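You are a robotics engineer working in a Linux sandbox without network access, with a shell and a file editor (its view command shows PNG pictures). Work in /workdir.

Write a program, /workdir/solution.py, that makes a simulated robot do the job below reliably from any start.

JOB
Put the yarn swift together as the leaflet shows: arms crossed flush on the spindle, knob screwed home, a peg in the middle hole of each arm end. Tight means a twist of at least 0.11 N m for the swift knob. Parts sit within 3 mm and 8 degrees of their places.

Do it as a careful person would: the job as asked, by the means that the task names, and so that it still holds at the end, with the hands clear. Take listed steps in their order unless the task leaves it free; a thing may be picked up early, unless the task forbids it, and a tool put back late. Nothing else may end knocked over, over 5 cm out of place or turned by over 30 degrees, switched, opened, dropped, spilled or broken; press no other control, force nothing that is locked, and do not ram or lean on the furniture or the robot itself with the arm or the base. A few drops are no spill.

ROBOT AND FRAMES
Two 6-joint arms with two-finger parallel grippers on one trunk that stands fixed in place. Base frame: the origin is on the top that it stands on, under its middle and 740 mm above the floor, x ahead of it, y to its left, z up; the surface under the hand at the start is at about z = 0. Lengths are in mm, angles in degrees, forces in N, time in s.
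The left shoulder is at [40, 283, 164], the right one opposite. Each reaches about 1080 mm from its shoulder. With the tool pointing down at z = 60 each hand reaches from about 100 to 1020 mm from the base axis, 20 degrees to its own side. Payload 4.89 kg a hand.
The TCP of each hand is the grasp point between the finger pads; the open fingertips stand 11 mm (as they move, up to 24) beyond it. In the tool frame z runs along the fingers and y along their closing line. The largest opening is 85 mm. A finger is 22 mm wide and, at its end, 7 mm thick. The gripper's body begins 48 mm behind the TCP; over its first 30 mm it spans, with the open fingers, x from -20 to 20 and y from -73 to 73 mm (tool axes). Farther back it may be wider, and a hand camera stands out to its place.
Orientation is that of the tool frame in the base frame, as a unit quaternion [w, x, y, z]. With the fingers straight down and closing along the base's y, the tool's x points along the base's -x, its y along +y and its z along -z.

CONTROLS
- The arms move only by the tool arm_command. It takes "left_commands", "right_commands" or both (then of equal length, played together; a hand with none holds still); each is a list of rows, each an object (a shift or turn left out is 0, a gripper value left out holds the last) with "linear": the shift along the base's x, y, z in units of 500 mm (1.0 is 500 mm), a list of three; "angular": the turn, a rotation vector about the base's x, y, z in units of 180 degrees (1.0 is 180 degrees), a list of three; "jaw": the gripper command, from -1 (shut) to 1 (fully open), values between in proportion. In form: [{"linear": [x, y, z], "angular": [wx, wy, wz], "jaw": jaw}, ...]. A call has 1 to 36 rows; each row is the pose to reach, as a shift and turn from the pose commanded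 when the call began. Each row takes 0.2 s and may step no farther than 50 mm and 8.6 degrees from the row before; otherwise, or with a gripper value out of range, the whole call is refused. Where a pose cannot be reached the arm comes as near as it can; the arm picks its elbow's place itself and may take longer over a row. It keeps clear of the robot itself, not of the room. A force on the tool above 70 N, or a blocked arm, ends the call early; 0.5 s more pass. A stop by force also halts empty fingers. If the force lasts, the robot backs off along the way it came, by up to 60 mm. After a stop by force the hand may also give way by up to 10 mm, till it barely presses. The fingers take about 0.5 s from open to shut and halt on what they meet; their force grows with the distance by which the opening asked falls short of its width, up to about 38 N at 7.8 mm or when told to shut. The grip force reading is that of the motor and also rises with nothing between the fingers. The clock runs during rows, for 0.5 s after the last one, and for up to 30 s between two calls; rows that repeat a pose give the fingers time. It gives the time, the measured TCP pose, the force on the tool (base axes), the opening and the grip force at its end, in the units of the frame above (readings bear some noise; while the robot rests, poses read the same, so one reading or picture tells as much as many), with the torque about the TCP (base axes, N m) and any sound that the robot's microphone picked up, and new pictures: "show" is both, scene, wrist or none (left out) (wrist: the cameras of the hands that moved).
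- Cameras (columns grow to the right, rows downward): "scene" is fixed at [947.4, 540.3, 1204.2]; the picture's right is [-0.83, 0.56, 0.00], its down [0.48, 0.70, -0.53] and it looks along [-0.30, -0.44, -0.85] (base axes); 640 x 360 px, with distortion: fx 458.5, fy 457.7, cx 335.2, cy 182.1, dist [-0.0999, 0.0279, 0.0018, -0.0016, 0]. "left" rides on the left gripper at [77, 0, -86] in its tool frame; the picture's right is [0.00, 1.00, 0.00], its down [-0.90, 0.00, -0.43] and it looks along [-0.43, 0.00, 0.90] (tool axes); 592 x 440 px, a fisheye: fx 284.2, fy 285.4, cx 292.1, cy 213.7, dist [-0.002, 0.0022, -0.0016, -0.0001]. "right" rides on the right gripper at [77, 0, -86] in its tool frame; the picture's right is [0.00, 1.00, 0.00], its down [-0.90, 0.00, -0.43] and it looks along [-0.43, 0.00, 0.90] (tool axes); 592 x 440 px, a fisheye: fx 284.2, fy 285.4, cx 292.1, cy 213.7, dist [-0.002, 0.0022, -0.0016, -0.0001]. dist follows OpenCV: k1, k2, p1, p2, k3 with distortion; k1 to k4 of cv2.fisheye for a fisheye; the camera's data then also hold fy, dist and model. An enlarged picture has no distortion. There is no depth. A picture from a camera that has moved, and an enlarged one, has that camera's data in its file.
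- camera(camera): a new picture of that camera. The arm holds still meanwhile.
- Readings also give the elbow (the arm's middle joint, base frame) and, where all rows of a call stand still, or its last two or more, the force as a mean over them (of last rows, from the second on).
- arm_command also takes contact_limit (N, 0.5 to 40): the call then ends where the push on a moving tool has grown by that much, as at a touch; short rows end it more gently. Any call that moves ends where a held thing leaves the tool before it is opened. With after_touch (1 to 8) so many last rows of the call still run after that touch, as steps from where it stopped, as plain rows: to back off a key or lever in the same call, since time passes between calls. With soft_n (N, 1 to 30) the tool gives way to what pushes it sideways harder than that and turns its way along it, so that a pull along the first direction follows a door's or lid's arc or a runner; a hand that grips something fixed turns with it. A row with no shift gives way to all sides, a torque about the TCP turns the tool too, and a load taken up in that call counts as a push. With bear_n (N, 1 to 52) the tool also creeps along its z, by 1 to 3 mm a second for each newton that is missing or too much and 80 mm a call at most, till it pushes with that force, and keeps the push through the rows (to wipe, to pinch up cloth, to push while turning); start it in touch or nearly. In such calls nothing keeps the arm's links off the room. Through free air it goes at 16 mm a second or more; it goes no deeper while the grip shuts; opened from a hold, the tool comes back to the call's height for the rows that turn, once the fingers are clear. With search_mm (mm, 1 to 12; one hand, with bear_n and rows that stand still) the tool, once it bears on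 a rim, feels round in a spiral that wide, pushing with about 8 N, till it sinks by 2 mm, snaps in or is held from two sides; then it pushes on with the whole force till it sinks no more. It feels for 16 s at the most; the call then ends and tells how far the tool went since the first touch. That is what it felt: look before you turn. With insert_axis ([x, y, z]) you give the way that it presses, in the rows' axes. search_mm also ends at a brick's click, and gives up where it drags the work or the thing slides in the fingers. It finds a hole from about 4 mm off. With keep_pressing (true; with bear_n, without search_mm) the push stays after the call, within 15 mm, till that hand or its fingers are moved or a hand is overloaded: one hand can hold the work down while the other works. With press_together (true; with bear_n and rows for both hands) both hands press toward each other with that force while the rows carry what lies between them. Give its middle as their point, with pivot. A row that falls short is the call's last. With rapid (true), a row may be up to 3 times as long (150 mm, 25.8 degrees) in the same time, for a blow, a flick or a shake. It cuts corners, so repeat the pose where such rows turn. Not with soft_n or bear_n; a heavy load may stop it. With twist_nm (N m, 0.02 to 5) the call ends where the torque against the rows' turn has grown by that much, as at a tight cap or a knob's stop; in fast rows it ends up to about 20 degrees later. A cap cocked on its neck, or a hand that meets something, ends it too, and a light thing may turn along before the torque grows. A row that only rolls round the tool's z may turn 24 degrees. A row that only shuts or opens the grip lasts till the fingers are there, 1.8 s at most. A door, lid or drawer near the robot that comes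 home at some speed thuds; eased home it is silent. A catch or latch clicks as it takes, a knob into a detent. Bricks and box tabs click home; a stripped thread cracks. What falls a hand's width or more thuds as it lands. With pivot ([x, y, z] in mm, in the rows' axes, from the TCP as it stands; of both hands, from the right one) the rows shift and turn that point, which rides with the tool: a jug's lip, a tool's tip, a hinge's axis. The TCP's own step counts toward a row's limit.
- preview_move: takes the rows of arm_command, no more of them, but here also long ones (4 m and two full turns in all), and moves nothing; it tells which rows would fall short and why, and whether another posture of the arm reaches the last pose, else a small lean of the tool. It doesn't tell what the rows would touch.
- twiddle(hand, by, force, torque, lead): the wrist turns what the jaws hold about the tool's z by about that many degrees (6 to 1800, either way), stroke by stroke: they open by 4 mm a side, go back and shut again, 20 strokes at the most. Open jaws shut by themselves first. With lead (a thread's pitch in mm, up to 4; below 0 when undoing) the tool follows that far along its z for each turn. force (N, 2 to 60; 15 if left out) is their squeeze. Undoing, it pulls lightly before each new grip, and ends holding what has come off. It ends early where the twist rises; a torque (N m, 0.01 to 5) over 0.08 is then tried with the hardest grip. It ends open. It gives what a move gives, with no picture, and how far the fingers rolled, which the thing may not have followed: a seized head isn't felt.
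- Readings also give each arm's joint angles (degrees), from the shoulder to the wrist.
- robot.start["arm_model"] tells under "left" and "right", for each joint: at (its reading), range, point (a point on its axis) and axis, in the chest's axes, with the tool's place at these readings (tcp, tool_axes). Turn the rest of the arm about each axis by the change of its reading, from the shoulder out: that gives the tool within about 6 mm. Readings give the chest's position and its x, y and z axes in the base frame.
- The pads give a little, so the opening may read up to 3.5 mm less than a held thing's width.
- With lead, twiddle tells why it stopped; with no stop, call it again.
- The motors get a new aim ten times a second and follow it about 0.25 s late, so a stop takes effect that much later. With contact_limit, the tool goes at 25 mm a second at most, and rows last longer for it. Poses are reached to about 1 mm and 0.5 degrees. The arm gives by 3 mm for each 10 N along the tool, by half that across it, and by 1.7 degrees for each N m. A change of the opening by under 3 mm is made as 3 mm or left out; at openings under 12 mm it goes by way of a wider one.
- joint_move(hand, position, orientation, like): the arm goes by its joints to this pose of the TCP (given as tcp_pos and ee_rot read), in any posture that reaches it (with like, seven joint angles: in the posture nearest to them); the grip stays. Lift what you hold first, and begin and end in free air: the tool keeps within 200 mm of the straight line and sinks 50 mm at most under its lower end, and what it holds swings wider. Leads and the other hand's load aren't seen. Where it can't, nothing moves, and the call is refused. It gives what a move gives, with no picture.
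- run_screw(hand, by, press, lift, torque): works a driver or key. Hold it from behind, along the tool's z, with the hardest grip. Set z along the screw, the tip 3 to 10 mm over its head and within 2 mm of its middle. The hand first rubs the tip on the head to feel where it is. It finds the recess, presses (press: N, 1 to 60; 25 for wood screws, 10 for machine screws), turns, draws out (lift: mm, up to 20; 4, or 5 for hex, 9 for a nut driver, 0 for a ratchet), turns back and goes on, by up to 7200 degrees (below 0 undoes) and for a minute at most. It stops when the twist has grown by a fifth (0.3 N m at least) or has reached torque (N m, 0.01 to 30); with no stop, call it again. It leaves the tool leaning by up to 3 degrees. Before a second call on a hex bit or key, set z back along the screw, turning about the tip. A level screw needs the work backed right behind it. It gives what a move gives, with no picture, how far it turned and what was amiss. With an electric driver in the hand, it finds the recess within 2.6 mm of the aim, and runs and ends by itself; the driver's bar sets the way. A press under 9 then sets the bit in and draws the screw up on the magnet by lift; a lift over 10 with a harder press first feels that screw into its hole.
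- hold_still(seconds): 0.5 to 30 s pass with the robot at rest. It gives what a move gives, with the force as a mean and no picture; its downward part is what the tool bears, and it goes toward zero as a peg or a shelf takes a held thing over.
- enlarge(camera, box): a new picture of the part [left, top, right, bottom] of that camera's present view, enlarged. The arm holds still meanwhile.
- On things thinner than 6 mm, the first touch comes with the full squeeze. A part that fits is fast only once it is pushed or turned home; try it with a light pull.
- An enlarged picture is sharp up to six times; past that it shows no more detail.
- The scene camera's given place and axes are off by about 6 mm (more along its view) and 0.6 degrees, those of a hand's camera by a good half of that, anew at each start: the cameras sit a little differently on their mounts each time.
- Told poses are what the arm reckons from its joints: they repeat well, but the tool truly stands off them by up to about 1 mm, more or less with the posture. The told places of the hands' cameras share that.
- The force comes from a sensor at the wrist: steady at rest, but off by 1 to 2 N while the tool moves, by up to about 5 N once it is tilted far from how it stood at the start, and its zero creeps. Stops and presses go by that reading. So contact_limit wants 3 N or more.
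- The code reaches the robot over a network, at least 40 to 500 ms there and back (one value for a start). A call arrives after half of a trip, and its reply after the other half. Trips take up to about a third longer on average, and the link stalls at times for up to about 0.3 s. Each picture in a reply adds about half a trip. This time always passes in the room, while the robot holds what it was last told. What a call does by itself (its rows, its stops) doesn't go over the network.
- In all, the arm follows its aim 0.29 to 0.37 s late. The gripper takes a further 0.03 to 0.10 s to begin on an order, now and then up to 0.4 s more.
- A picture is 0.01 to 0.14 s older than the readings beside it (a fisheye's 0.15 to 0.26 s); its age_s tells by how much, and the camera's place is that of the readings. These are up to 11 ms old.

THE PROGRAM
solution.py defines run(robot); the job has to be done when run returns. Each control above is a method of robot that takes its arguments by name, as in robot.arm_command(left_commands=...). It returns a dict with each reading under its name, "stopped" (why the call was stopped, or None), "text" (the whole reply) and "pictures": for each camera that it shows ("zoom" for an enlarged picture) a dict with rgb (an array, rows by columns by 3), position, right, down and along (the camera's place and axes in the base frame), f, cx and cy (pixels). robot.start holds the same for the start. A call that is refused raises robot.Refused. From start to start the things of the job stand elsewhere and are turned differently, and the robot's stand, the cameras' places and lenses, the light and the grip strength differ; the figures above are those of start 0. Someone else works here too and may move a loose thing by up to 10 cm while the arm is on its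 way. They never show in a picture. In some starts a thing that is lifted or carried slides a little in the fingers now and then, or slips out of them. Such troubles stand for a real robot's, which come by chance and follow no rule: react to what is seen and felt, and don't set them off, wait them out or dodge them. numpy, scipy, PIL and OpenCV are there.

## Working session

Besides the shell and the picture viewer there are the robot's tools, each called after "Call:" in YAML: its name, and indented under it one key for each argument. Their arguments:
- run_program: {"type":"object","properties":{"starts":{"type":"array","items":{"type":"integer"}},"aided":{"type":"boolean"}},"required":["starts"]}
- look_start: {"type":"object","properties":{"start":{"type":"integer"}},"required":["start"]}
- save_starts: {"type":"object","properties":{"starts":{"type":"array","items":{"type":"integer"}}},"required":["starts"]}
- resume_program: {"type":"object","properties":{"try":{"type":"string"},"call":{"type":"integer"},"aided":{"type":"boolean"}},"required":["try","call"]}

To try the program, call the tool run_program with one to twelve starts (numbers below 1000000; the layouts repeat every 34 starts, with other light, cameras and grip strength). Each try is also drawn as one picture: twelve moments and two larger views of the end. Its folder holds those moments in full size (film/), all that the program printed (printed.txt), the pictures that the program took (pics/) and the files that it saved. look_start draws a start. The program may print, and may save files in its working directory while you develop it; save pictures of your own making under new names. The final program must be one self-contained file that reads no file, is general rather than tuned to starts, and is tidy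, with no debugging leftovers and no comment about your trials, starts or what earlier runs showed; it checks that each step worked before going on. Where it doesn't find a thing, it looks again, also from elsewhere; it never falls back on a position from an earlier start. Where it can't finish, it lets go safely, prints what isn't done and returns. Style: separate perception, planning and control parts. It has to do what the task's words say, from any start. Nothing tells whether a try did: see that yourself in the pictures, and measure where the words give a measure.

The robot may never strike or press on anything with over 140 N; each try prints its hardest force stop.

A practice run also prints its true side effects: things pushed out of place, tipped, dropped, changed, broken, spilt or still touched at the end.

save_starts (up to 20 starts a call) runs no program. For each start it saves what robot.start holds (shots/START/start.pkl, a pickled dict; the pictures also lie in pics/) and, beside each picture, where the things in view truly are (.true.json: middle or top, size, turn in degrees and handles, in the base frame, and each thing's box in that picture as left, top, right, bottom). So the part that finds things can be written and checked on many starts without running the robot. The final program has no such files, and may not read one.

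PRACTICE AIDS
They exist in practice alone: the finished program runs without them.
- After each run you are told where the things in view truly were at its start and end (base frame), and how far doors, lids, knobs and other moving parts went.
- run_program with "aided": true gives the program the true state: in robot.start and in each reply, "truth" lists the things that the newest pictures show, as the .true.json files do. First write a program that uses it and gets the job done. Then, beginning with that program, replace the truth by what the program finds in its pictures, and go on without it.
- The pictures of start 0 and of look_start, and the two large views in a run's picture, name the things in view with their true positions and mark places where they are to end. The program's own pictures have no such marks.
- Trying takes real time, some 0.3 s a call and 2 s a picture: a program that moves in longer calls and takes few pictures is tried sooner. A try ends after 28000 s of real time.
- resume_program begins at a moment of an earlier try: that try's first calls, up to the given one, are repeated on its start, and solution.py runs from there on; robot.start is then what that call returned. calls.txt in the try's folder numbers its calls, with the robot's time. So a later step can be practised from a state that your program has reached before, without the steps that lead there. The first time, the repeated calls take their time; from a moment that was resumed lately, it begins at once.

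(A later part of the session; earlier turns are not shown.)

View /workdir/tmp/m0.png

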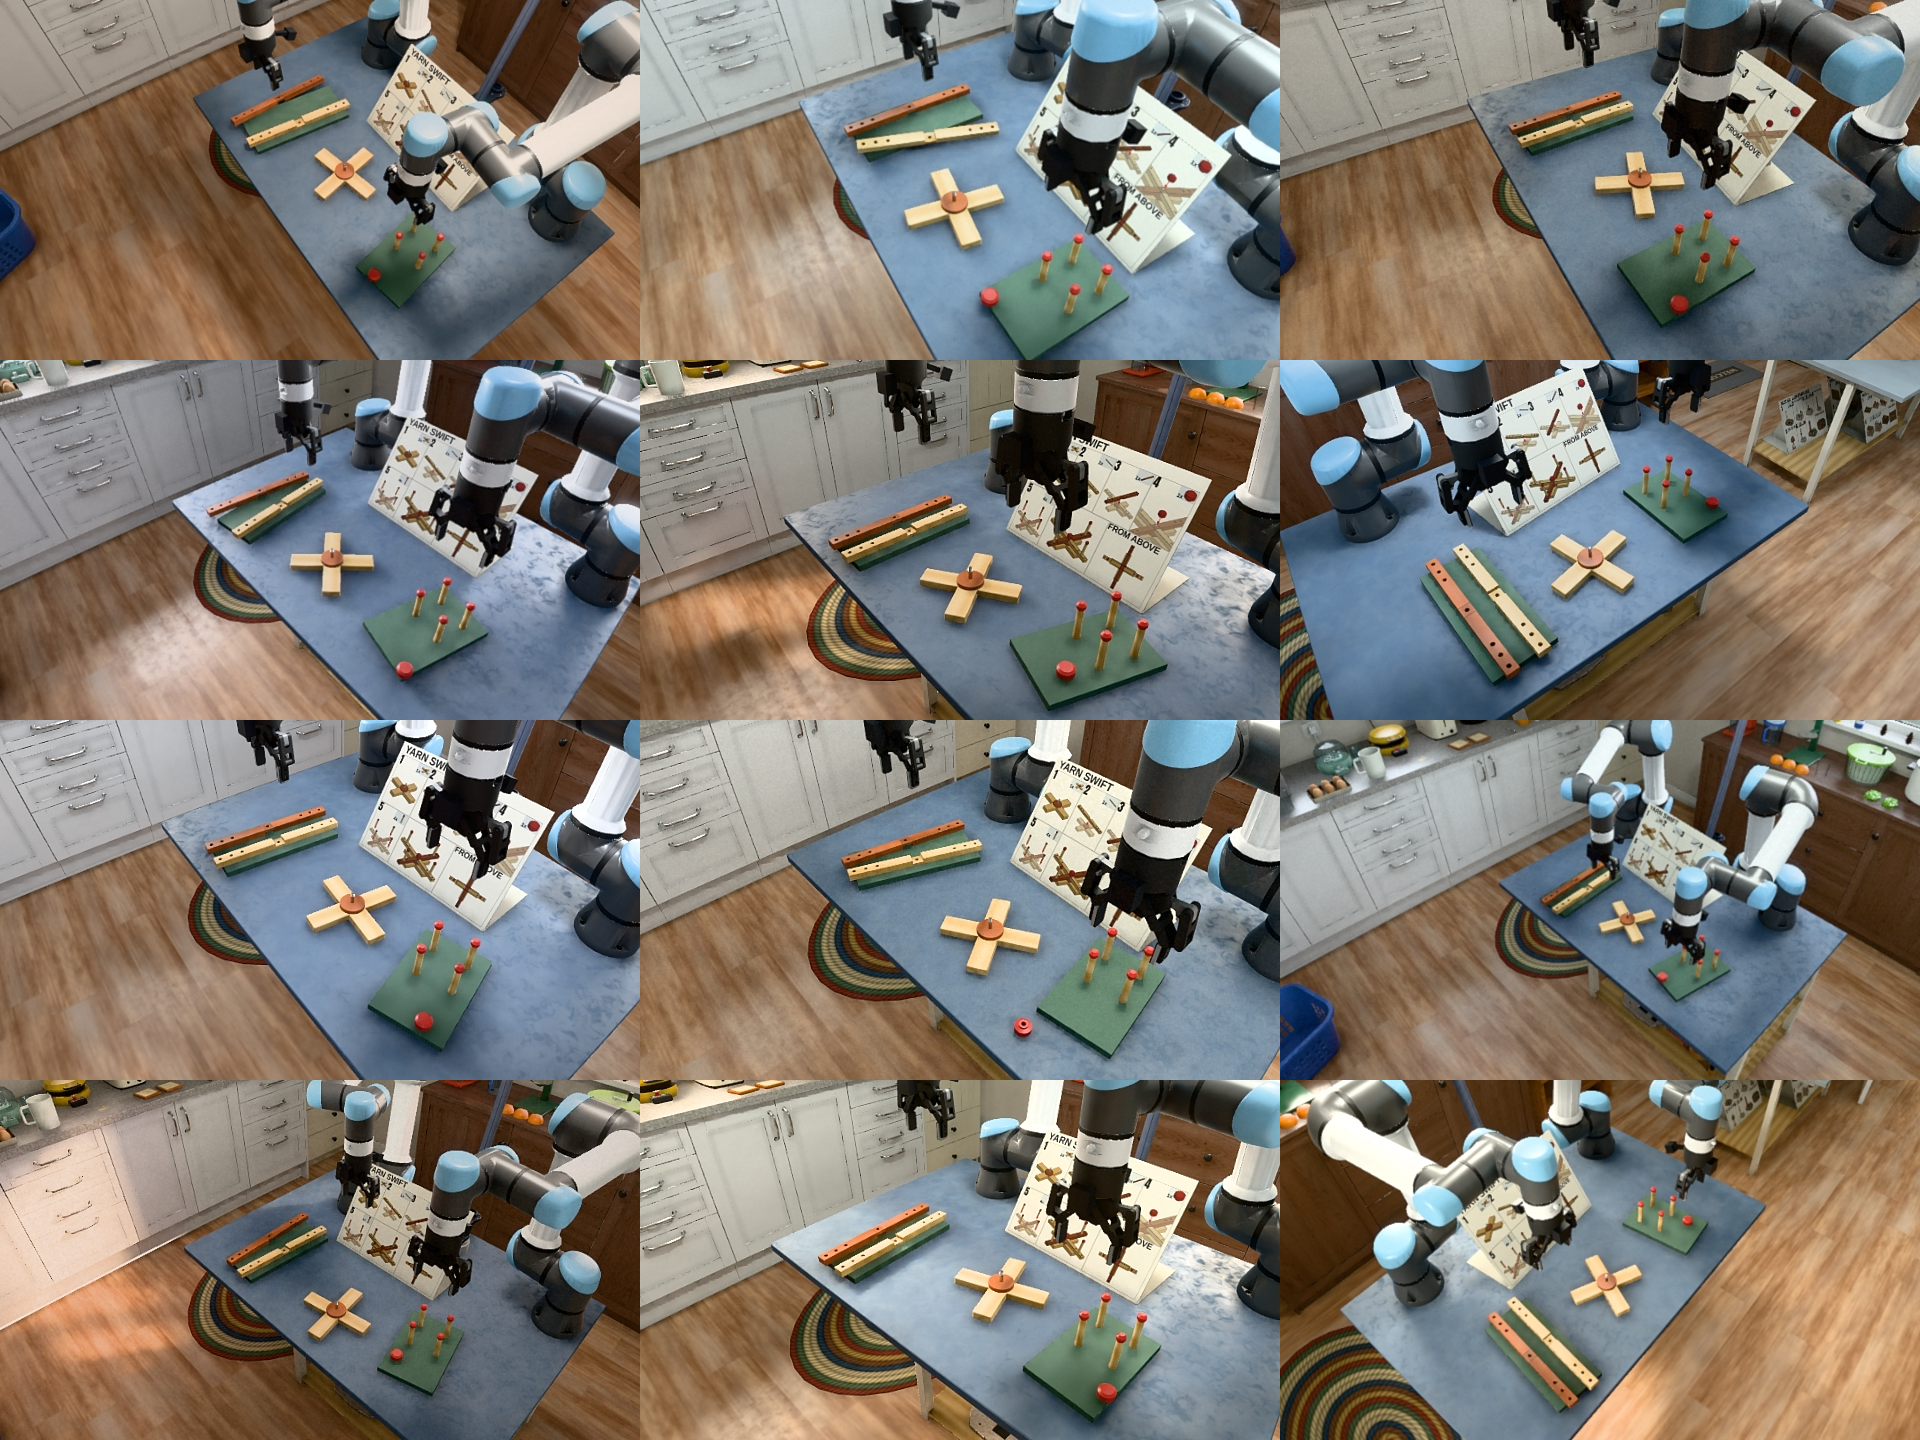

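View /workdir/tmp/m2.png

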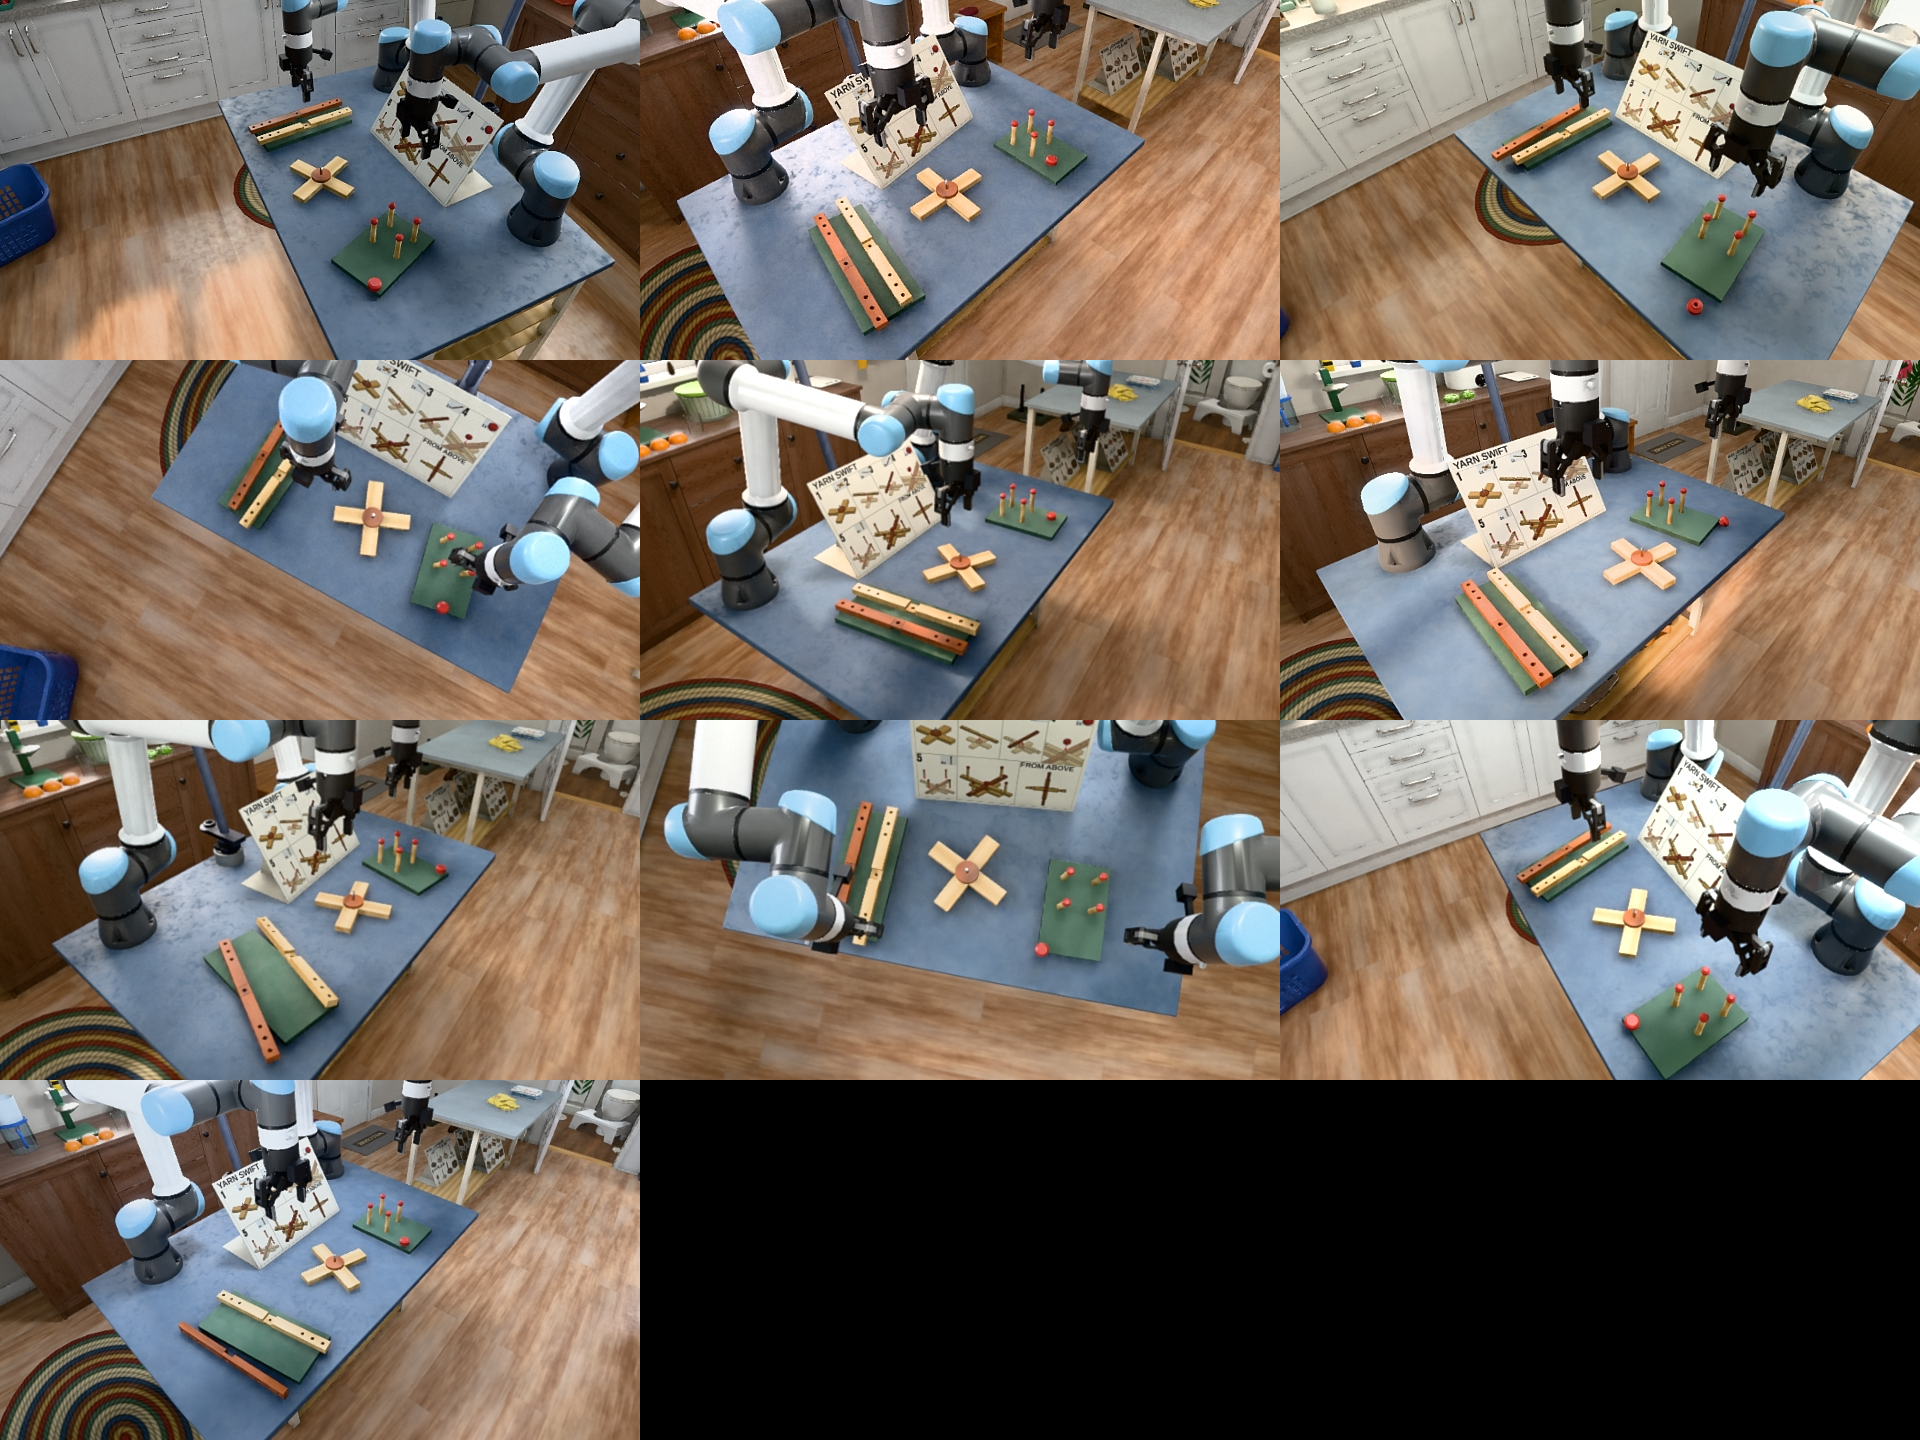

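```bash
cd /workdir; cat > solution.py <<'E'
import numpy as np, json, pickle
from scipy.spatial.transform import Rotation as R
def rot(q): return R.from_quat([q[1],q[2],q[3],q[0]])
DOWN=R.from_quat([0,1,0,0])
class B:
    def __init__(s,robot): s.r=robot; s.st=robot.start
    def pose(s,h): return np.array(s.st[h+'_tcp_pos']), rot(s.st[h+'_ee_rot'])
    def go(s,h,p,Q,jaw=None,**k):
        p0,Q0=s.pose(h); d=np.array(p,float)-p0; w=(Q*Q0.inv()).as_rotvec(degrees=True)
        n=int(max(1,np.ceil(np.linalg.norm(d)/40),np.ceil(np.linalg.norm(w)/8)))
        rows=[dict(linear=list(d*(i+1)/n/500),angular=list(w*(i+1)/n/180)) for i in range(n)]
        if jaw is not None:
            for r in rows: r['jaw']=jaw
        s.st=s.r.arm_command(**{h+'_commands':rows},**k); print(s.st['text']); return s.st
def run(robot):
    b=B(robot)
    print(robot.start.get('truth'))
    b.go('left',[520,330,300],DOWN)
    r=robot.enlarge(camera='scene',box=[360,60,600,240])
    print(r['text'], {k:v for k,v in r['pictures']['zoom'].items() if k!='rgb'})
    # leaflet
    b.go('right',[480,-20,300],R.from_euler('y',65,degrees=True)*DOWN,show='wrist')
    robot.enlarge(camera='right',box=[146,60,446,283])
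    b.go('right',[480,-94,200],DOWN,show='wrist')
    robot.enlarge(camera='right',box=[220,60,370,172])
    b.go('right',[470,-380,200],DOWN,show='wrist')
    robot.enlarge(camera='right',box=[220,60,370,172])
    b.go('left',[470,200,200],DOWN,show='wrist')
    robot.enlarge(camera='left',box=[220,60,370,172])
E
```

```text
(no output)
```

Call:
run_program:
  starts: [4]
  aided: true

```text
start 4: the program ran to its end; ended at 13 s after 10 calls; force stops 0; side effects: none; picture: runs/004_start4/film.png
truly, at the start (base frame, mm): swift stand middle [475.0, -94.0, 31.0], turned -146.0 degrees; pale arm middle [469.0, -348.0, 27.0], turned -179.0 degrees; dark arm middle [469.0, -418.0, 27.0], turned -179.0 degrees; swift peg middle [352.0, 184.0, 55.0], turned 71.0 degrees; swift peg middle [378.0, 259.0, 55.0], turned 71.0 degrees; swift peg middle [423.0, 159.0, 55.0], turned 71.0 degrees; swift peg middle [449.0, 235.0, 55.0], turned 71.0 degrees; swift knob middle [510.0, 208.0, 30.0], turned -171.0 degrees; swift peg board middle [436.0, 197.0, 9.0], turned 71.0 degrees; swift arm board middle [469.0, -383.0, 9.0], turned 91.0 degrees
truly, at the end (base frame, mm): swift stand middle [475.0, -94.0, 31.0], turned -146.0 degrees; pale arm middle [469.0, -348.0, 27.0], turned -179.0 degrees; dark arm middle [469.0, -418.0, 27.0], turned -179.0 degrees; swift peg middle [352.0, 184.0, 55.0], turned 71.0 degrees; swift peg middle [378.0, 259.0, 55.0], turned 71.0 degrees; swift peg middle [423.0, 159.0, 55.0], turned 71.0 degrees; swift peg middle [449.0, 235.0, 55.0], turned 71.0 degrees; swift knob middle [510.0, 208.0, 30.0], turned -171.0 degrees; swift arm board middle [469.0, -383.0, 9.0], turned 91.0 degrees; swift peg board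 middle [436.0, 197.0, 9.0], turned 71.0 degrees; swift leaflet middle [161.0, 2.0, 133.0], turned 89.0 degrees
0, -299.0, 459.2]
right joints allow a turn about the tool's z of: [160.0, -180.0]
the right upper arm leant on something, up to 6 N
chest position: [-0.0, 0.0, 164.1]
chest axes: [[1.0, 0.0001, 0.0], [-0.0001, 1.0, 0.0], [0.0, 0.0, 1.0]]
clock: 7.5
left_tcp_pos: [519.8, 329.4, 300.3]
left_ee_rot: [0.0, 0.0, 1.0, -0.001]
left_contact_force: [-0.1, -0.4, 0.0]
left_ft_torque: [0.06, -0.03, -0.02]
left_width: 85.1
left_grip_force: 0.0
left_joint angles: [-5.5, -5.5, 0.0, 102.0, 96.6, 89.9, -5.5]
left_elbow: [20.1, 409.0, 587.1]
right_tcp_pos: [480.3, -94.3, 200.2]
right_ee_rot: [-0.002, -0.001, 1.0, 0.002]
right_contact_force: [0.6, 0.9, 0.4]
right_ft_torque: [-0.13, 0.06, 0.02]
right_width: 85.1
right_grip_force: 0.1
right_joint angles: [23.0, 6.7, 0.0, 104.8, 111.4, 89.7, 23.0]
right_elbow: [103.0, -394.1, 586.0]
right joints allow a turn about the tool's z of: [150.0, -190.0]
chest position: [-0.0, 0.0, 164.1]
chest axes: [[1.0, -0.0001, 0.0], [0.0001, 1.0, 0.0], [0.0, 0.0, 1.0]]
clock: 10.3
left_tcp_pos: [519.8, 329.5, 300.4]
left_ee_rot: [0.0, 0.0, 1.0, -0.001]
left_contact_force: [0.4, -0.3, 0.2]
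left_ft_torque: [0.04, 0.03, -0.02]
left_width: 85.1
left_grip_force: 0.0
left_joint angles: [-5.5, -5.5, 0.0, 102.1, 96.6, 89.9, -5.5]
left_elbow: [20.1, 409.0, 587.1]
right_tcp_pos: [470.2, -380.2, 200.1]
right_ee_rot: [0.0, -0.001, 1.0, 0.001]
right_contact_force: [0.2, 1.3, -0.7]
right_ft_torque: [-0.17, 0.05, 0.0]
right_width: 85.1
right_grip_force: 0.0
right_joint angles: [-13.5, -10.4, 0.0, 121.3, 110.9, 89.9, -13.6]
right_elbow: [-13.0, -394.9, 582.1]
right joints allow a turn about the tool's z of: [180.0, -160.0]
chest position: [-0.0, 0.0, 164.1]
chest axes: [[1.0, -0.0001, 0.0], [0.0001, 1.0, 0.0], [0.0, 0.0, 1.0]]
clock: 12.4
left_tcp_pos: [469.8, 200.6, 199.3]
left_ee_rot: [0.0, 0.0, 1.0, 0.001]
left_contact_force: [0.3, 0.4, 0.8]
left_ft_torque: [-0.05, 0.05, 0.0]
left_width: 85.1
left_grip_force: 0.1
left_joint angles: [11.5, -2.4, 0.0, 114.5, 112.0, 90.1, 11.5]
left_elbow: [40.8, 416.9, 589.1]
right_tcp_pos: [470.3, -380.1, 200.1]
right_ee_rot: [0.0, -0.001, 1.0, -0.001]
right_contact_force: [0.4, 1.6, -0.5]
right_ft_torque: [-0.22, 0.06, 0.0]
right_width: 85.1
right_grip_force: 0.0
right_joint angles: [-13.4, -10.4, 0.0, 121.3, 110.9, 90.1, -13.5]
right_elbow: [-13.0, -395.9, 582.0]
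left joints allow a turn about the tool's z of: [180.0, -160.0]
chest position: [-0.0, 0.0, 164.1]
chest axes: [[1.0, 0.0, 0.0], [0.0, 1.0, 0.0], [0.0, 0.0, 1.0]]
```

```bash
cd /workdir; ls -R runs/004_start4; cat runs/004_start4/calls.txt; head -c 6000 runs/004_start4/printed.txt | tail -c 4300
```

```text
runs/004_start4:
calls.txt
film
film.png
pics
printed.txt
solution.py

runs/004_start4/film:
00_0s.png
01_0s.png
02_8s.png
03_8s.png
04_8s.png
05_8s.png
06_13s.png
07_13s.png
08_13s.png
09_13s.png
10_13s.png
11_13s.png

runs/004_start4/pics:
000_left.json
000_left.png
000_right.json
000_right.png
000_scene.json
000_scene.png
002_zoom.json
002_zoom.png
003_right.json
003_right.png
004_zoom.json
004_zoom.png
005_right.json
005_right.png
007_zoom.json
007_zoom.png
008_right.json
008_right.png
009_zoom.json
009_zoom.png
010_left.json
010_left.png
011_zoom.json
011_zoom.png
1 1.8 s arm_command
2 1.9 s enlarge
3 4.6 s arm_command
4 4.8 s enlarge
5 7.5 s arm_command
6 7.8 s enlarge
7 10.3 s arm_command
8 10.5 s enlarge
9 12.4 s arm_command
10 12.7 s enlarge
.0, 240.0, 18.0], 'yaw': 71.0, 'tilt': 0, 'foot_top_z': [0.0, 18.0]}, {'name': 'swift arm board', 'centre': [469.0, -383.0, 9.0], 'size': [150.0, 330.0, 18.0], 'yaw': 91.0, 'tilt': 0, 'foot_top_z': [0.0, 18.0]}]
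clock: 1.8
left_tcp_pos: [519.5, 330.4, 300.4]
left_ee_rot: [0.001, 0.0, 1.0, -0.003]
left_contact_force: [-0.2, -0.8, 0.2]
left_ft_torque: [0.12, -0.05, -0.01]
left_width: 85.1
left_grip_force: 0.1
left_joint angles: [-5.7, -5.6, 0.0, 102.1, 96.6, 89.7, -5.7]
left_elbow: [20.1, 409.0, 587.1]
right_tcp_pos: [515.6, -221.4, 335.4]
right_ee_rot: [0.001, 0.0, 1.0, 0.001]
right_contact_force: [-0.1, 0.1, 0.1]
right_ft_torque: [-0.01, -0.01, 0.01]
right_width: 85.1
right_grip_force: 0.1
right_joint angles: [7.9, -1.9, 0.0, 93.5, 91.8, 89.9, 7.9]
right_elbow: [45.1, -415.1, 588.9]
left joints allow a turn about the tool's z of: [170.0, -180.0]
chest position: [-0.0, 0.0, 164.1]
chest axes: [[1.0, 0.0001, 0.0], [-0.0001, 1.0, 0.0], [0.0, 0.0, 1.0]]
1.91 times; it has an f, cx and cy of its own {'position': array([957.4, 513.5, 647.6]), 'right': array([-0.7685,  0.6398,  0.    ]), 'down': array([ 0.3628,  0.4358, -0.8237]), 'along': array([-0.527, -0.633, -0.567]), 'f': 874.9, 'cx': 32.2, 'cy': 244.1, 'age_s': 0.036}
clock: 4.6
left_tcp_pos: [519.7, 330.0, 300.0]
left_ee_rot: [0.0, 0.0, 1.0, 0.0]
left_contact_force: [0.2, -0.4, 0.2]
left_ft_torque: [0.07, 0.01, -0.02]
left_width: 85.1
left_grip_force: 0.1
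left_joint angles: [-5.5, -5.5, 0.0, 102.1, 96.6, 90.0, -5.5]
left_elbow: [20.1, 409.0, 587.1]
right_tcp_pos: [479.4, -19.7, 299.8]
right_ee_rot: [-0.536, 0.0, 0.844, -0.002]
right_contact_force: [-0.9, -0.9, -0.3]
right_ft_torque: [0.01, 0.01, -0.23]
right_width: 85.1
right_grip_force: 0.0
right_joint angles: [21.9, 46.1, 0.0, 39.1, 22.0, 70.4, 9.8]
right_elbow: [341.0, -299.0, 459.2]
right joints allow a turn about the tool's z of: [160.0, -180.0]
the right upper arm leant on something, up to 6 N
chest position: [-0.0, 0.0, 164.1]
chest axes: [[1.0, 0.0001, 0.0], [-0.0001, 1.0, 0.0], [0.0, 0.0, 1.0]]
clock: 7.5
left_tcp_pos: [519.8, 329.4, 300.3]
left_ee_rot: [0.0, 0.0, 1.0, -0.001]
left_contact_force: [-0.1, -0.4, 0.0]
left_ft_torque: [0.06, -0.03, -0.02]
left_width: 85.1
left_grip_force: 0.0
left_joint angles: [-5.5, -5.5, 0.0, 102.0, 96.6, 89.9, -5.5]
left_elbow: [20.1, 409.0, 587.1]
right_tcp_pos: [480.3, -94.3, 200.2]
right_ee_rot: [-0.002, -0.001, 1.0, 0.002]
right_contact_force: [0.6, 0.9, 0.4]
right_ft_torque: [-0.13, 0.06, 0.02]
right_width: 85.1
right_grip_force: 0.1
right_joint angles: [23.0, 6.7, 0.0, 104.8, 111.4, 89.7, 23.0]
right_elbow: [103.0, -394.1, 586.0]
right joints allow a turn about the tool's z of: [150.0, -190.0]
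chest position: [-0.0, 0.0, 164.1]
chest axes: [[1.0, -0.0001, 0.0], [0.0001, 1.0, 0.0], [0.0, 0.0, 1.0]]
clock: 10.3
left_tcp_pos: [519.8, 329.5, 300.4]
left_ee_rot: [0.0, 0.0, 1.0, -0.001]
left_contact_force: [0.4, -0.3, 0.2]
left_ft_torque: [0.04, 0.03, -0.02]
left_width: 85.1
left_grip_force: 0.0
left_joint angles: [-5.5, -5.5, 0.0, 102.1, 96.6, 89.9, -5.5]
left_elbow: [20.1, 409.0, 587.1]
right_tcp_pos: [470.2, -380.2, 200.1]
right_ee_rot: [0.0, -0.001, 1.0, 0.001]
right_contact_force: [0.2, 1.3, -0.7]
right_ft_torque: [-0.17, 0.05, 0.0]
right_width: 85.1
right_grip_force: 0.0
right_joint angles: [-13.5, -10.4, 0.0, 121.3, 110.9, 89.9, -13.6]
right_elbow: [-13.0, -394.9, 582.1]
right joints allow a turn about the tool's z of: [180.0, -160.0]
chest position: [-0.0, 0.0, 164.1]
chest axes: [[1.0, -0.0001, 0.0], [0.0001, 1.0, 0.0], [0.0, 0.0, 1.0]]
clock: 12.4
left_tcp_pos: [469.8, 200.6, 199.3]
left_ee_rot: [0.0, 0.0, 1.0, 0.001]
left_contact_force: [0.3, 0.4, 0.8]
left_ft_torque: [-0.05, 0.05, 0.0]
left_width: 85.1
left_grip_force: 0.1
left_joint angles: [11.5, -2.4, 0.0, 114.5, 112.0, 90.1, 11.5]
left_elbow: [40.8, 416.9, 589.1]
right_tcp_pos: [470.3, -380.1, 200.1]
right_ee_rot: [0.0, -0.001, 1.0, -0.001]
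right_contact_force: [0.4, 1.6, -0.5]
right_ft_torque: [-0.22, 0.06, 0.0]
right_width: 85.1
right_grip_force: 0.0
right_joint angles: [-13.4, -10.4, 0.0, 121.3, 110.9, 90.1, -13.5]
right_elbow: [-13.0, -395.9, 582.0]
left joints allow a turn about the tool's z of: [180.0, -160.0]
chest position: [-0.0, 0.0, 164.1]
chest axes: [[1.0, 0.0, 0.0], [0.0, 1.0, 0.0], [0.0, 0.0, 1.0]]
```

View /workdir/runs/004_start4/film.png

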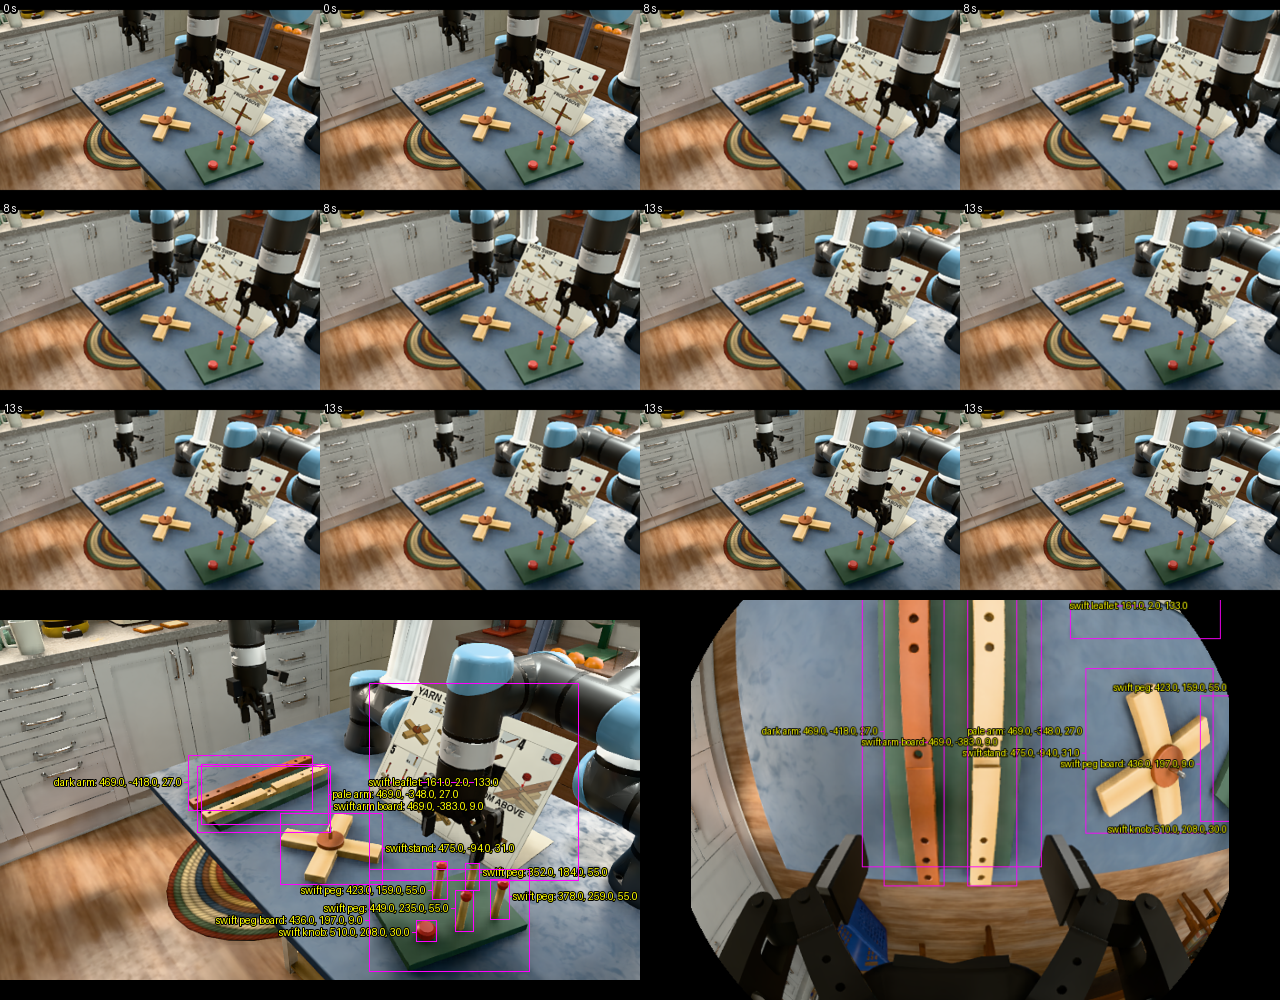

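View /workdir/runs/004_start4/pics/004_zoom.png

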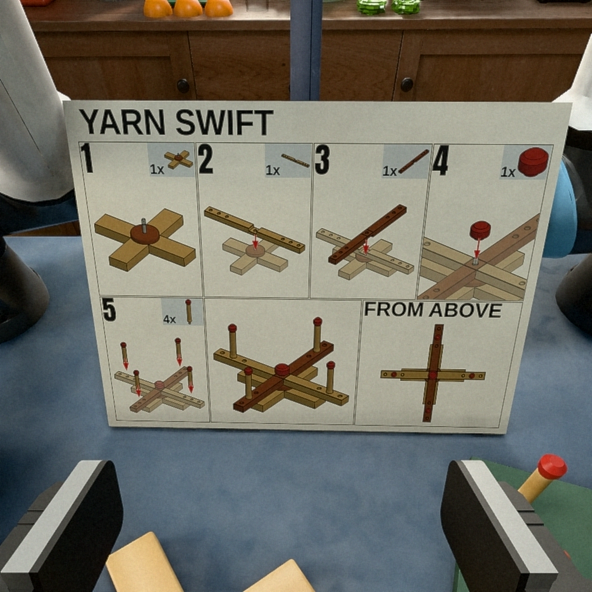

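View /workdir/runs/004_start4/pics/003_right.png

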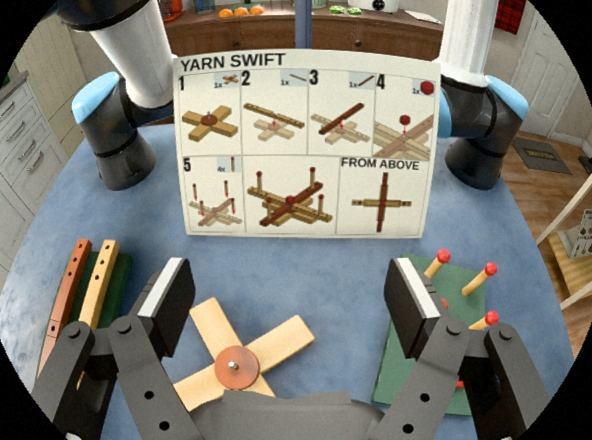

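View /workdir/runs/004_start4/pics/007_zoom.png

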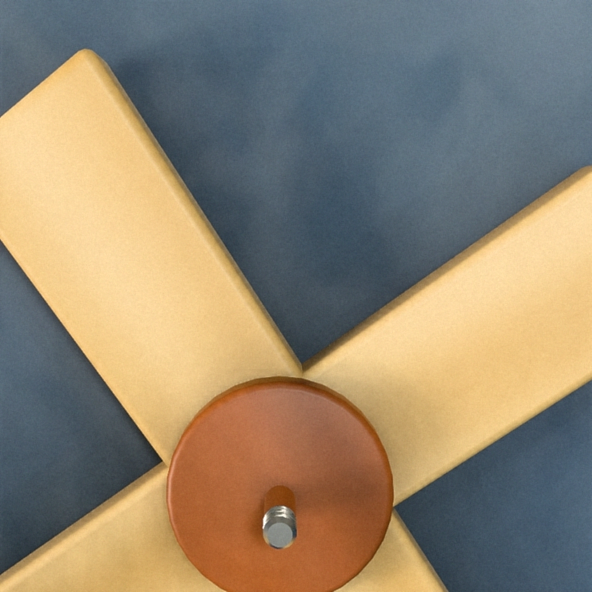

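View /workdir/runs/004_start4/pics/009_zoom.png

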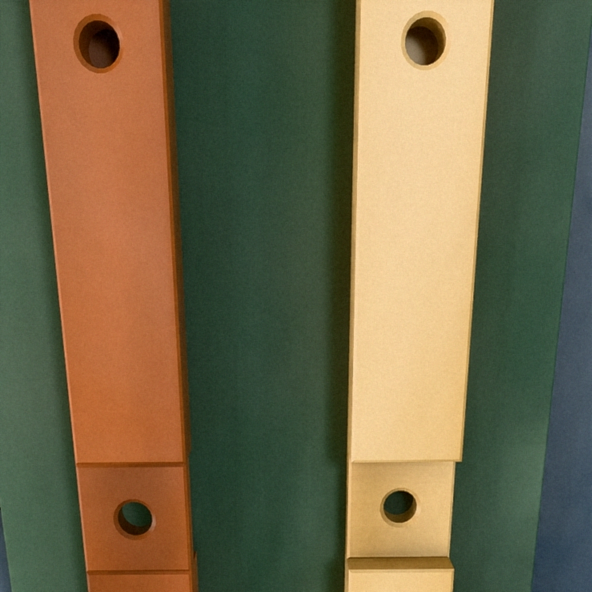

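View /workdir/runs/004_start4/pics/010_left.png

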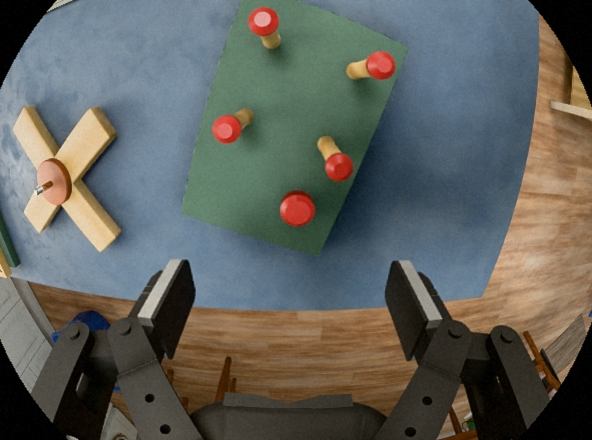

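```bash
cd /workdir; for f in 005_right 007_zoom 008_right 009_zoom 010_left 011_zoom; do cat runs/004_start4/pics/$f.json; echo; done
python3 - <<'E'
import pickle,numpy as np
from scipy.spatial.transform import Rotation as R
for s in range(0,34,3):
    d=pickle.load(open(f'shots/{s}/start.pkl','rb'))
    o=[]
    for h in ['left','right']:
        q=d[h+'_ee_rot'];Q=R.from_quat([*q[1:],q[0]]);p=d['pictures'][h]
        C=R.from_matrix(np.array([p['right'],p['down'],p['along']]).T)
        o+=[Q.inv().apply(p['position']-np.array(d[h+'_tcp_pos'])).round(1),Q.inv().apply(p['along']).round(4)]
    print(s,*o, p['cx'],p['dist'])
E
```

```text
{"position": [404.0, -93.9, 286.7], "right": [-0.0031, 1.0, 0.0037], "down": [0.9043, 0.0012, 0.4271], "along": [0.427, 0.0047, -0.9042], "f": 284.2, "cx": 292.1, "cy": 213.7, "fy": 285.4, "dist": [-0.002, 0.0022, -0.0016, -0.0001], "model": "fisheye", "age_s": 0.226}
{"position": [403.9, -93.8, 286.5], "right": [-0.0035, 1.0, 0.0029], "down": [0.904, 0.0018, 0.4276], "along": [0.4275, 0.0042, -0.904], "f": 983.2, "cx": 283.7, "cy": 670.9, "age_s": 0.243}
{"position": [393.3, -379.6, 286.4], "right": [-0.0042, 1.0, 0.0017], "down": [0.9026, 0.003, 0.4304], "along": [0.4304, 0.0034, -0.9026], "f": 284.2, "cx": 292.1, "cy": 213.7, "fy": 285.4, "dist": [-0.002, 0.0022, -0.0016, -0.0001], "model": "fisheye", "age_s": 0.251}
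{"position": [393.5, -379.4, 286.3], "right": [-0.0046, 1.0, -0.0013], "down": [0.9027, 0.0047, 0.4302], "along": [0.4302, 0.0009, -0.9027], "f": 983.2, "cx": 283.7, "cy": 670.9, "age_s": 0.245}
{"position": [392.2, 201.5, 284.0], "right": [-0.0021, 1.0, 0.0012], "down": [0.9028, 0.0014, 0.43], "along": [0.43, 0.002, -0.9028], "f": 284.2, "cx": 292.1, "cy": 213.7, "fy": 285.4, "dist": [-0.002, 0.0022, -0.0016, -0.0001], "model": "fisheye", "age_s": 0.166}
{"position": [392.3, 201.8, 283.9], "right": [-0.0022, 1.0, -0.0006], "down": [0.9027, 0.0022, 0.4304], "along": [0.4304, 0.0004, -0.9027], "f": 983.2, "cx": 283.7, "cy": 670.9, "age_s": 0.173}
0 [ 77.7   1.1 -84.5] [-4.303e-01 -4.000e-04  9.027e-01] [ 76.4   1.1 -86.3] [-0.4302 -0.0012  0.9027] 292.1 [-0.002   0.0022 -0.0016 -0.0001]
3 [ 77.6   0.8 -84.5] [-4.297e-01  4.000e-04  9.029e-01] [ 76.4   0.8 -86.3] [-4.299e-01  5.000e-04  9.029e-01] 292.1 [-0.002   0.0022 -0.0016 -0.0001]
6 [ 77.7   1.3 -84.5] [-0.43   -0.0027  0.9028] [ 76.5   1.3 -86.2] [-0.4304 -0.0023  0.9026] 292.1 [-0.002   0.0022 -0.0016 -0.0001]
9 [ 77.3   1.  -84.7] [-4.283e-01 -8.000e-04  9.037e-01] [ 74.6   0.8 -82.8] [-4.285e-01 -5.000e-04  9.036e-01] 292.1 [-0.002   0.0022 -0.0016 -0.0001]
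12 [ 77.5   1.5 -84.6] [-0.4295 -0.0013  0.903 ] [ 76.6   0.5 -86.4] [-0.4299 -0.0014  0.9029] 292.1 [-0.002   0.0022 -0.0016 -0.0001]
15 [ 77.3   1.1 -84.7] [-0.4311  0.0024  0.9023] [ 76.8   0.7 -86.4] [-0.4313  0.002   0.9022] 292.1 [-0.002   0.0022 -0.0016 -0.0001]
18 [ 77.6   1.1 -84.6] [-0.4302  0.002   0.9027] [ 76.4   1.  -86.4] [-0.4299  0.0012  0.9029] 292.1 [-0.002   0.0022 -0.0016 -0.0001]
21 [ 78.    1.1 -84.8] [-0.4288 -0.001   0.9034] [ 76.4   0.8 -86.1] [-4.289e-01 -2.000e-04  9.034e-01] 292.1 [-0.002   0.0022 -0.0016 -0.0001]
24 [ 77.6   1.2 -84.4] [-4.320e-01  7.000e-04  9.019e-01] [ 76.7   0.4 -86.4] [-0.4319  0.002   0.9019] 292.1 [-0.002   0.0022 -0.0016 -0.0001]
27 [ 77.8   1.2 -84.4] [-0.4295 -0.0011  0.9031] [ 76.7   1.  -86.2] [-0.4297 -0.0015  0.9029] 292.1 [-0.002   0.0022 -0.0016 -0.0001]
30 [ 77.6   1.5 -84.5] [-0.428  -0.      0.9038] [ 76.6   0.8 -86.2] [-0.4287  0.0018  0.9035] 292.1 [-0.002   0.0022 -0.0016 -0.0001]
33 [ 77.4   1.3 -84.5] [-0.4306 -0.0013  0.9025] [ 76.3   0.8 -86.4] [-0.4309 -0.0016  0.9024] 292.1 [-0.002   0.0022 -0.0016 -0.0001]
```

```bash
cd /workdir; cat > devlib.py <<'E'
import numpy as np, json, pickle
from scipy.spatial.transform import Rotation as R
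def rot(q): return R.from_quat([q[1],q[2],q[3],q[0]])
DOWN=R.from_quat([0,1,0,0])
def E(ax,a): return R.from_euler(ax,a,degrees=True)
class B:
    def __init__(s,robot):
        s.r=robot; s.st=robot.start; s.log=[]
        s.cmd={h:s.pose(h) for h in ('left','right')}
    def pose(s,h): return np.array(s.st[h+'_tcp_pos']), rot(s.st[h+'_ee_rot'])
    def rep(s,h,tag=''):
        st=s.st
        extra=[l for l in st['text'].split('\n') if not l.startswith(('left_','right_','chest','clock')) and 'joints allow' not in l]
        print(tag,st['clock'],h,st[h+'_tcp_pos'],(s.pose(h)[1]*DOWN.inv()).as_rotvec(degrees=True).round(1),'F',st[h+'_contact_force'],'T',st[h+'_ft_torque'],'w',st[h+'_width'],st[h+'_grip_force'],st['stopped'],extra)
    def go(s,h,p,Q,jaw=None,step=40,hold=0,tag='',**k):
        p0,Q0=s.cmd[h]; d=np.array(p,float)-p0; w=(Q*Q0.inv()).as_rotvec(degrees=True)
        n=int(max(1,np.ceil(np.linalg.norm(d)/step),np.ceil(np.linalg.norm(w)/8)))
        rows=[dict(linear=list(d*min(i+1,n)/n/500),angular=list(w*min(i+1,n)/n/180)) for i in range(n+hold)]
        if jaw is not None:
            for r in rows: r['jaw']=jaw
        s.st=s.r.arm_command(**{h+'_commands':rows},**k); s.rep(h,tag)
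        s.cmd[h]=(np.array(p,float),Q) if not (s.st['stopped'] or 'bear_n' in k) else s.pose(h)
        return s.st
    def snap(s,h,tag,pt=None,half=None):
        r=s.r.camera(camera=h); p=r['pictures'][h]; s.log.append((tag,h,dict(s.st,pictures=None),p))
        if pt is not None:
            v=np.array([p['right'],p['down'],p['along']])@(np.array(pt)-p['position']); rr=np.hypot(v[0],v[1]); th=np.arctan2(rr,v[2])
            u=p['cx']+p['f']*th*v[0]/rr; w=p['cy']+p['f']*th*v[1]/rr; hp=max(37,half/np.linalg.norm(v)*p['f'])
            r=s.r.enlarge(camera=h,box=[int(max(0,u-hp)),int(max(0,w-hp)),int(min(592,u+hp)),int(min(440,w+hp))]); s.log.append((tag+'_z',h,dict(s.st,pictures=None),r['pictures']['zoom']))
    def save(s): pickle.dump(s.log,open('log.pkl','wb'))
def truth(st,name): return [t for t in st['truth'] if t['name']==name]
E
cat devlib.py > solution.py; cat >> solution.py <<'E'
def run(robot):
    b=B(robot)
    S=np.array(truth(robot.start,'swift stand')[0]['centre']); P=np.array(truth(robot.start,'pale arm')[0]['centre']); D=np.array(truth(robot.start,'dark arm')[0]['centre'])
    K=np.array(truth(robot.start,'swift knob')[0]['centre']); G=np.array(truth(robot.start,'swift peg')[2]['centre'])
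    def view(h,t,yaw,z,tag,half,tilt=0,off=0):
        Q=E('z',yaw)*E('y',tilt)*DOWN
        b.go(h,np.array(t)+Q.apply([-off,0,-z]),Q,hold=2); b.snap(h,tag,t,half)
    b.go('left',[520,350,300],DOWN)
    for i,(yaw,z,tilt,off) in enumerate([(0,180,0,40),(70,180,0,40),(-70,180,0,40),(-70,80,0,0),(0,80,0,0),(70,80,0,0),(0,60,-25,0),(0,80,25,30)]):
        view('right',S,yaw,z,f'stand{i}',45 if z<100 else 120,tilt,off)
    b.go('right',[480,-200,250],DOWN)
    view('right',(P+D)/2,0,220,'arms0',190,0,60)
    view('right',(P+D)/2,-80,200,'arms1',190,0,30)
    view('right',P,-90,60,'pale0',30,-20,0)
    view('right',D,-90,60,'dark0',30,-20,0)
    view('right',P+[130,0,0],0,60,'pale1',60,0,50)
    b.go('right',[500,-350,300],DOWN)
    view('left',K,0,150,'knob0',25,0,50)
    view('left',K,-90,80,'knob1',25,-20,-20)
    b.go('left',[560,250,220],DOWN)
    view('left',G,0,130,'peg0',60,0,40)
    view('left',G+[0,0,0],90,110,'peg1',60,-20,-40)
    b.save()
E
```

```text
(no output)
```

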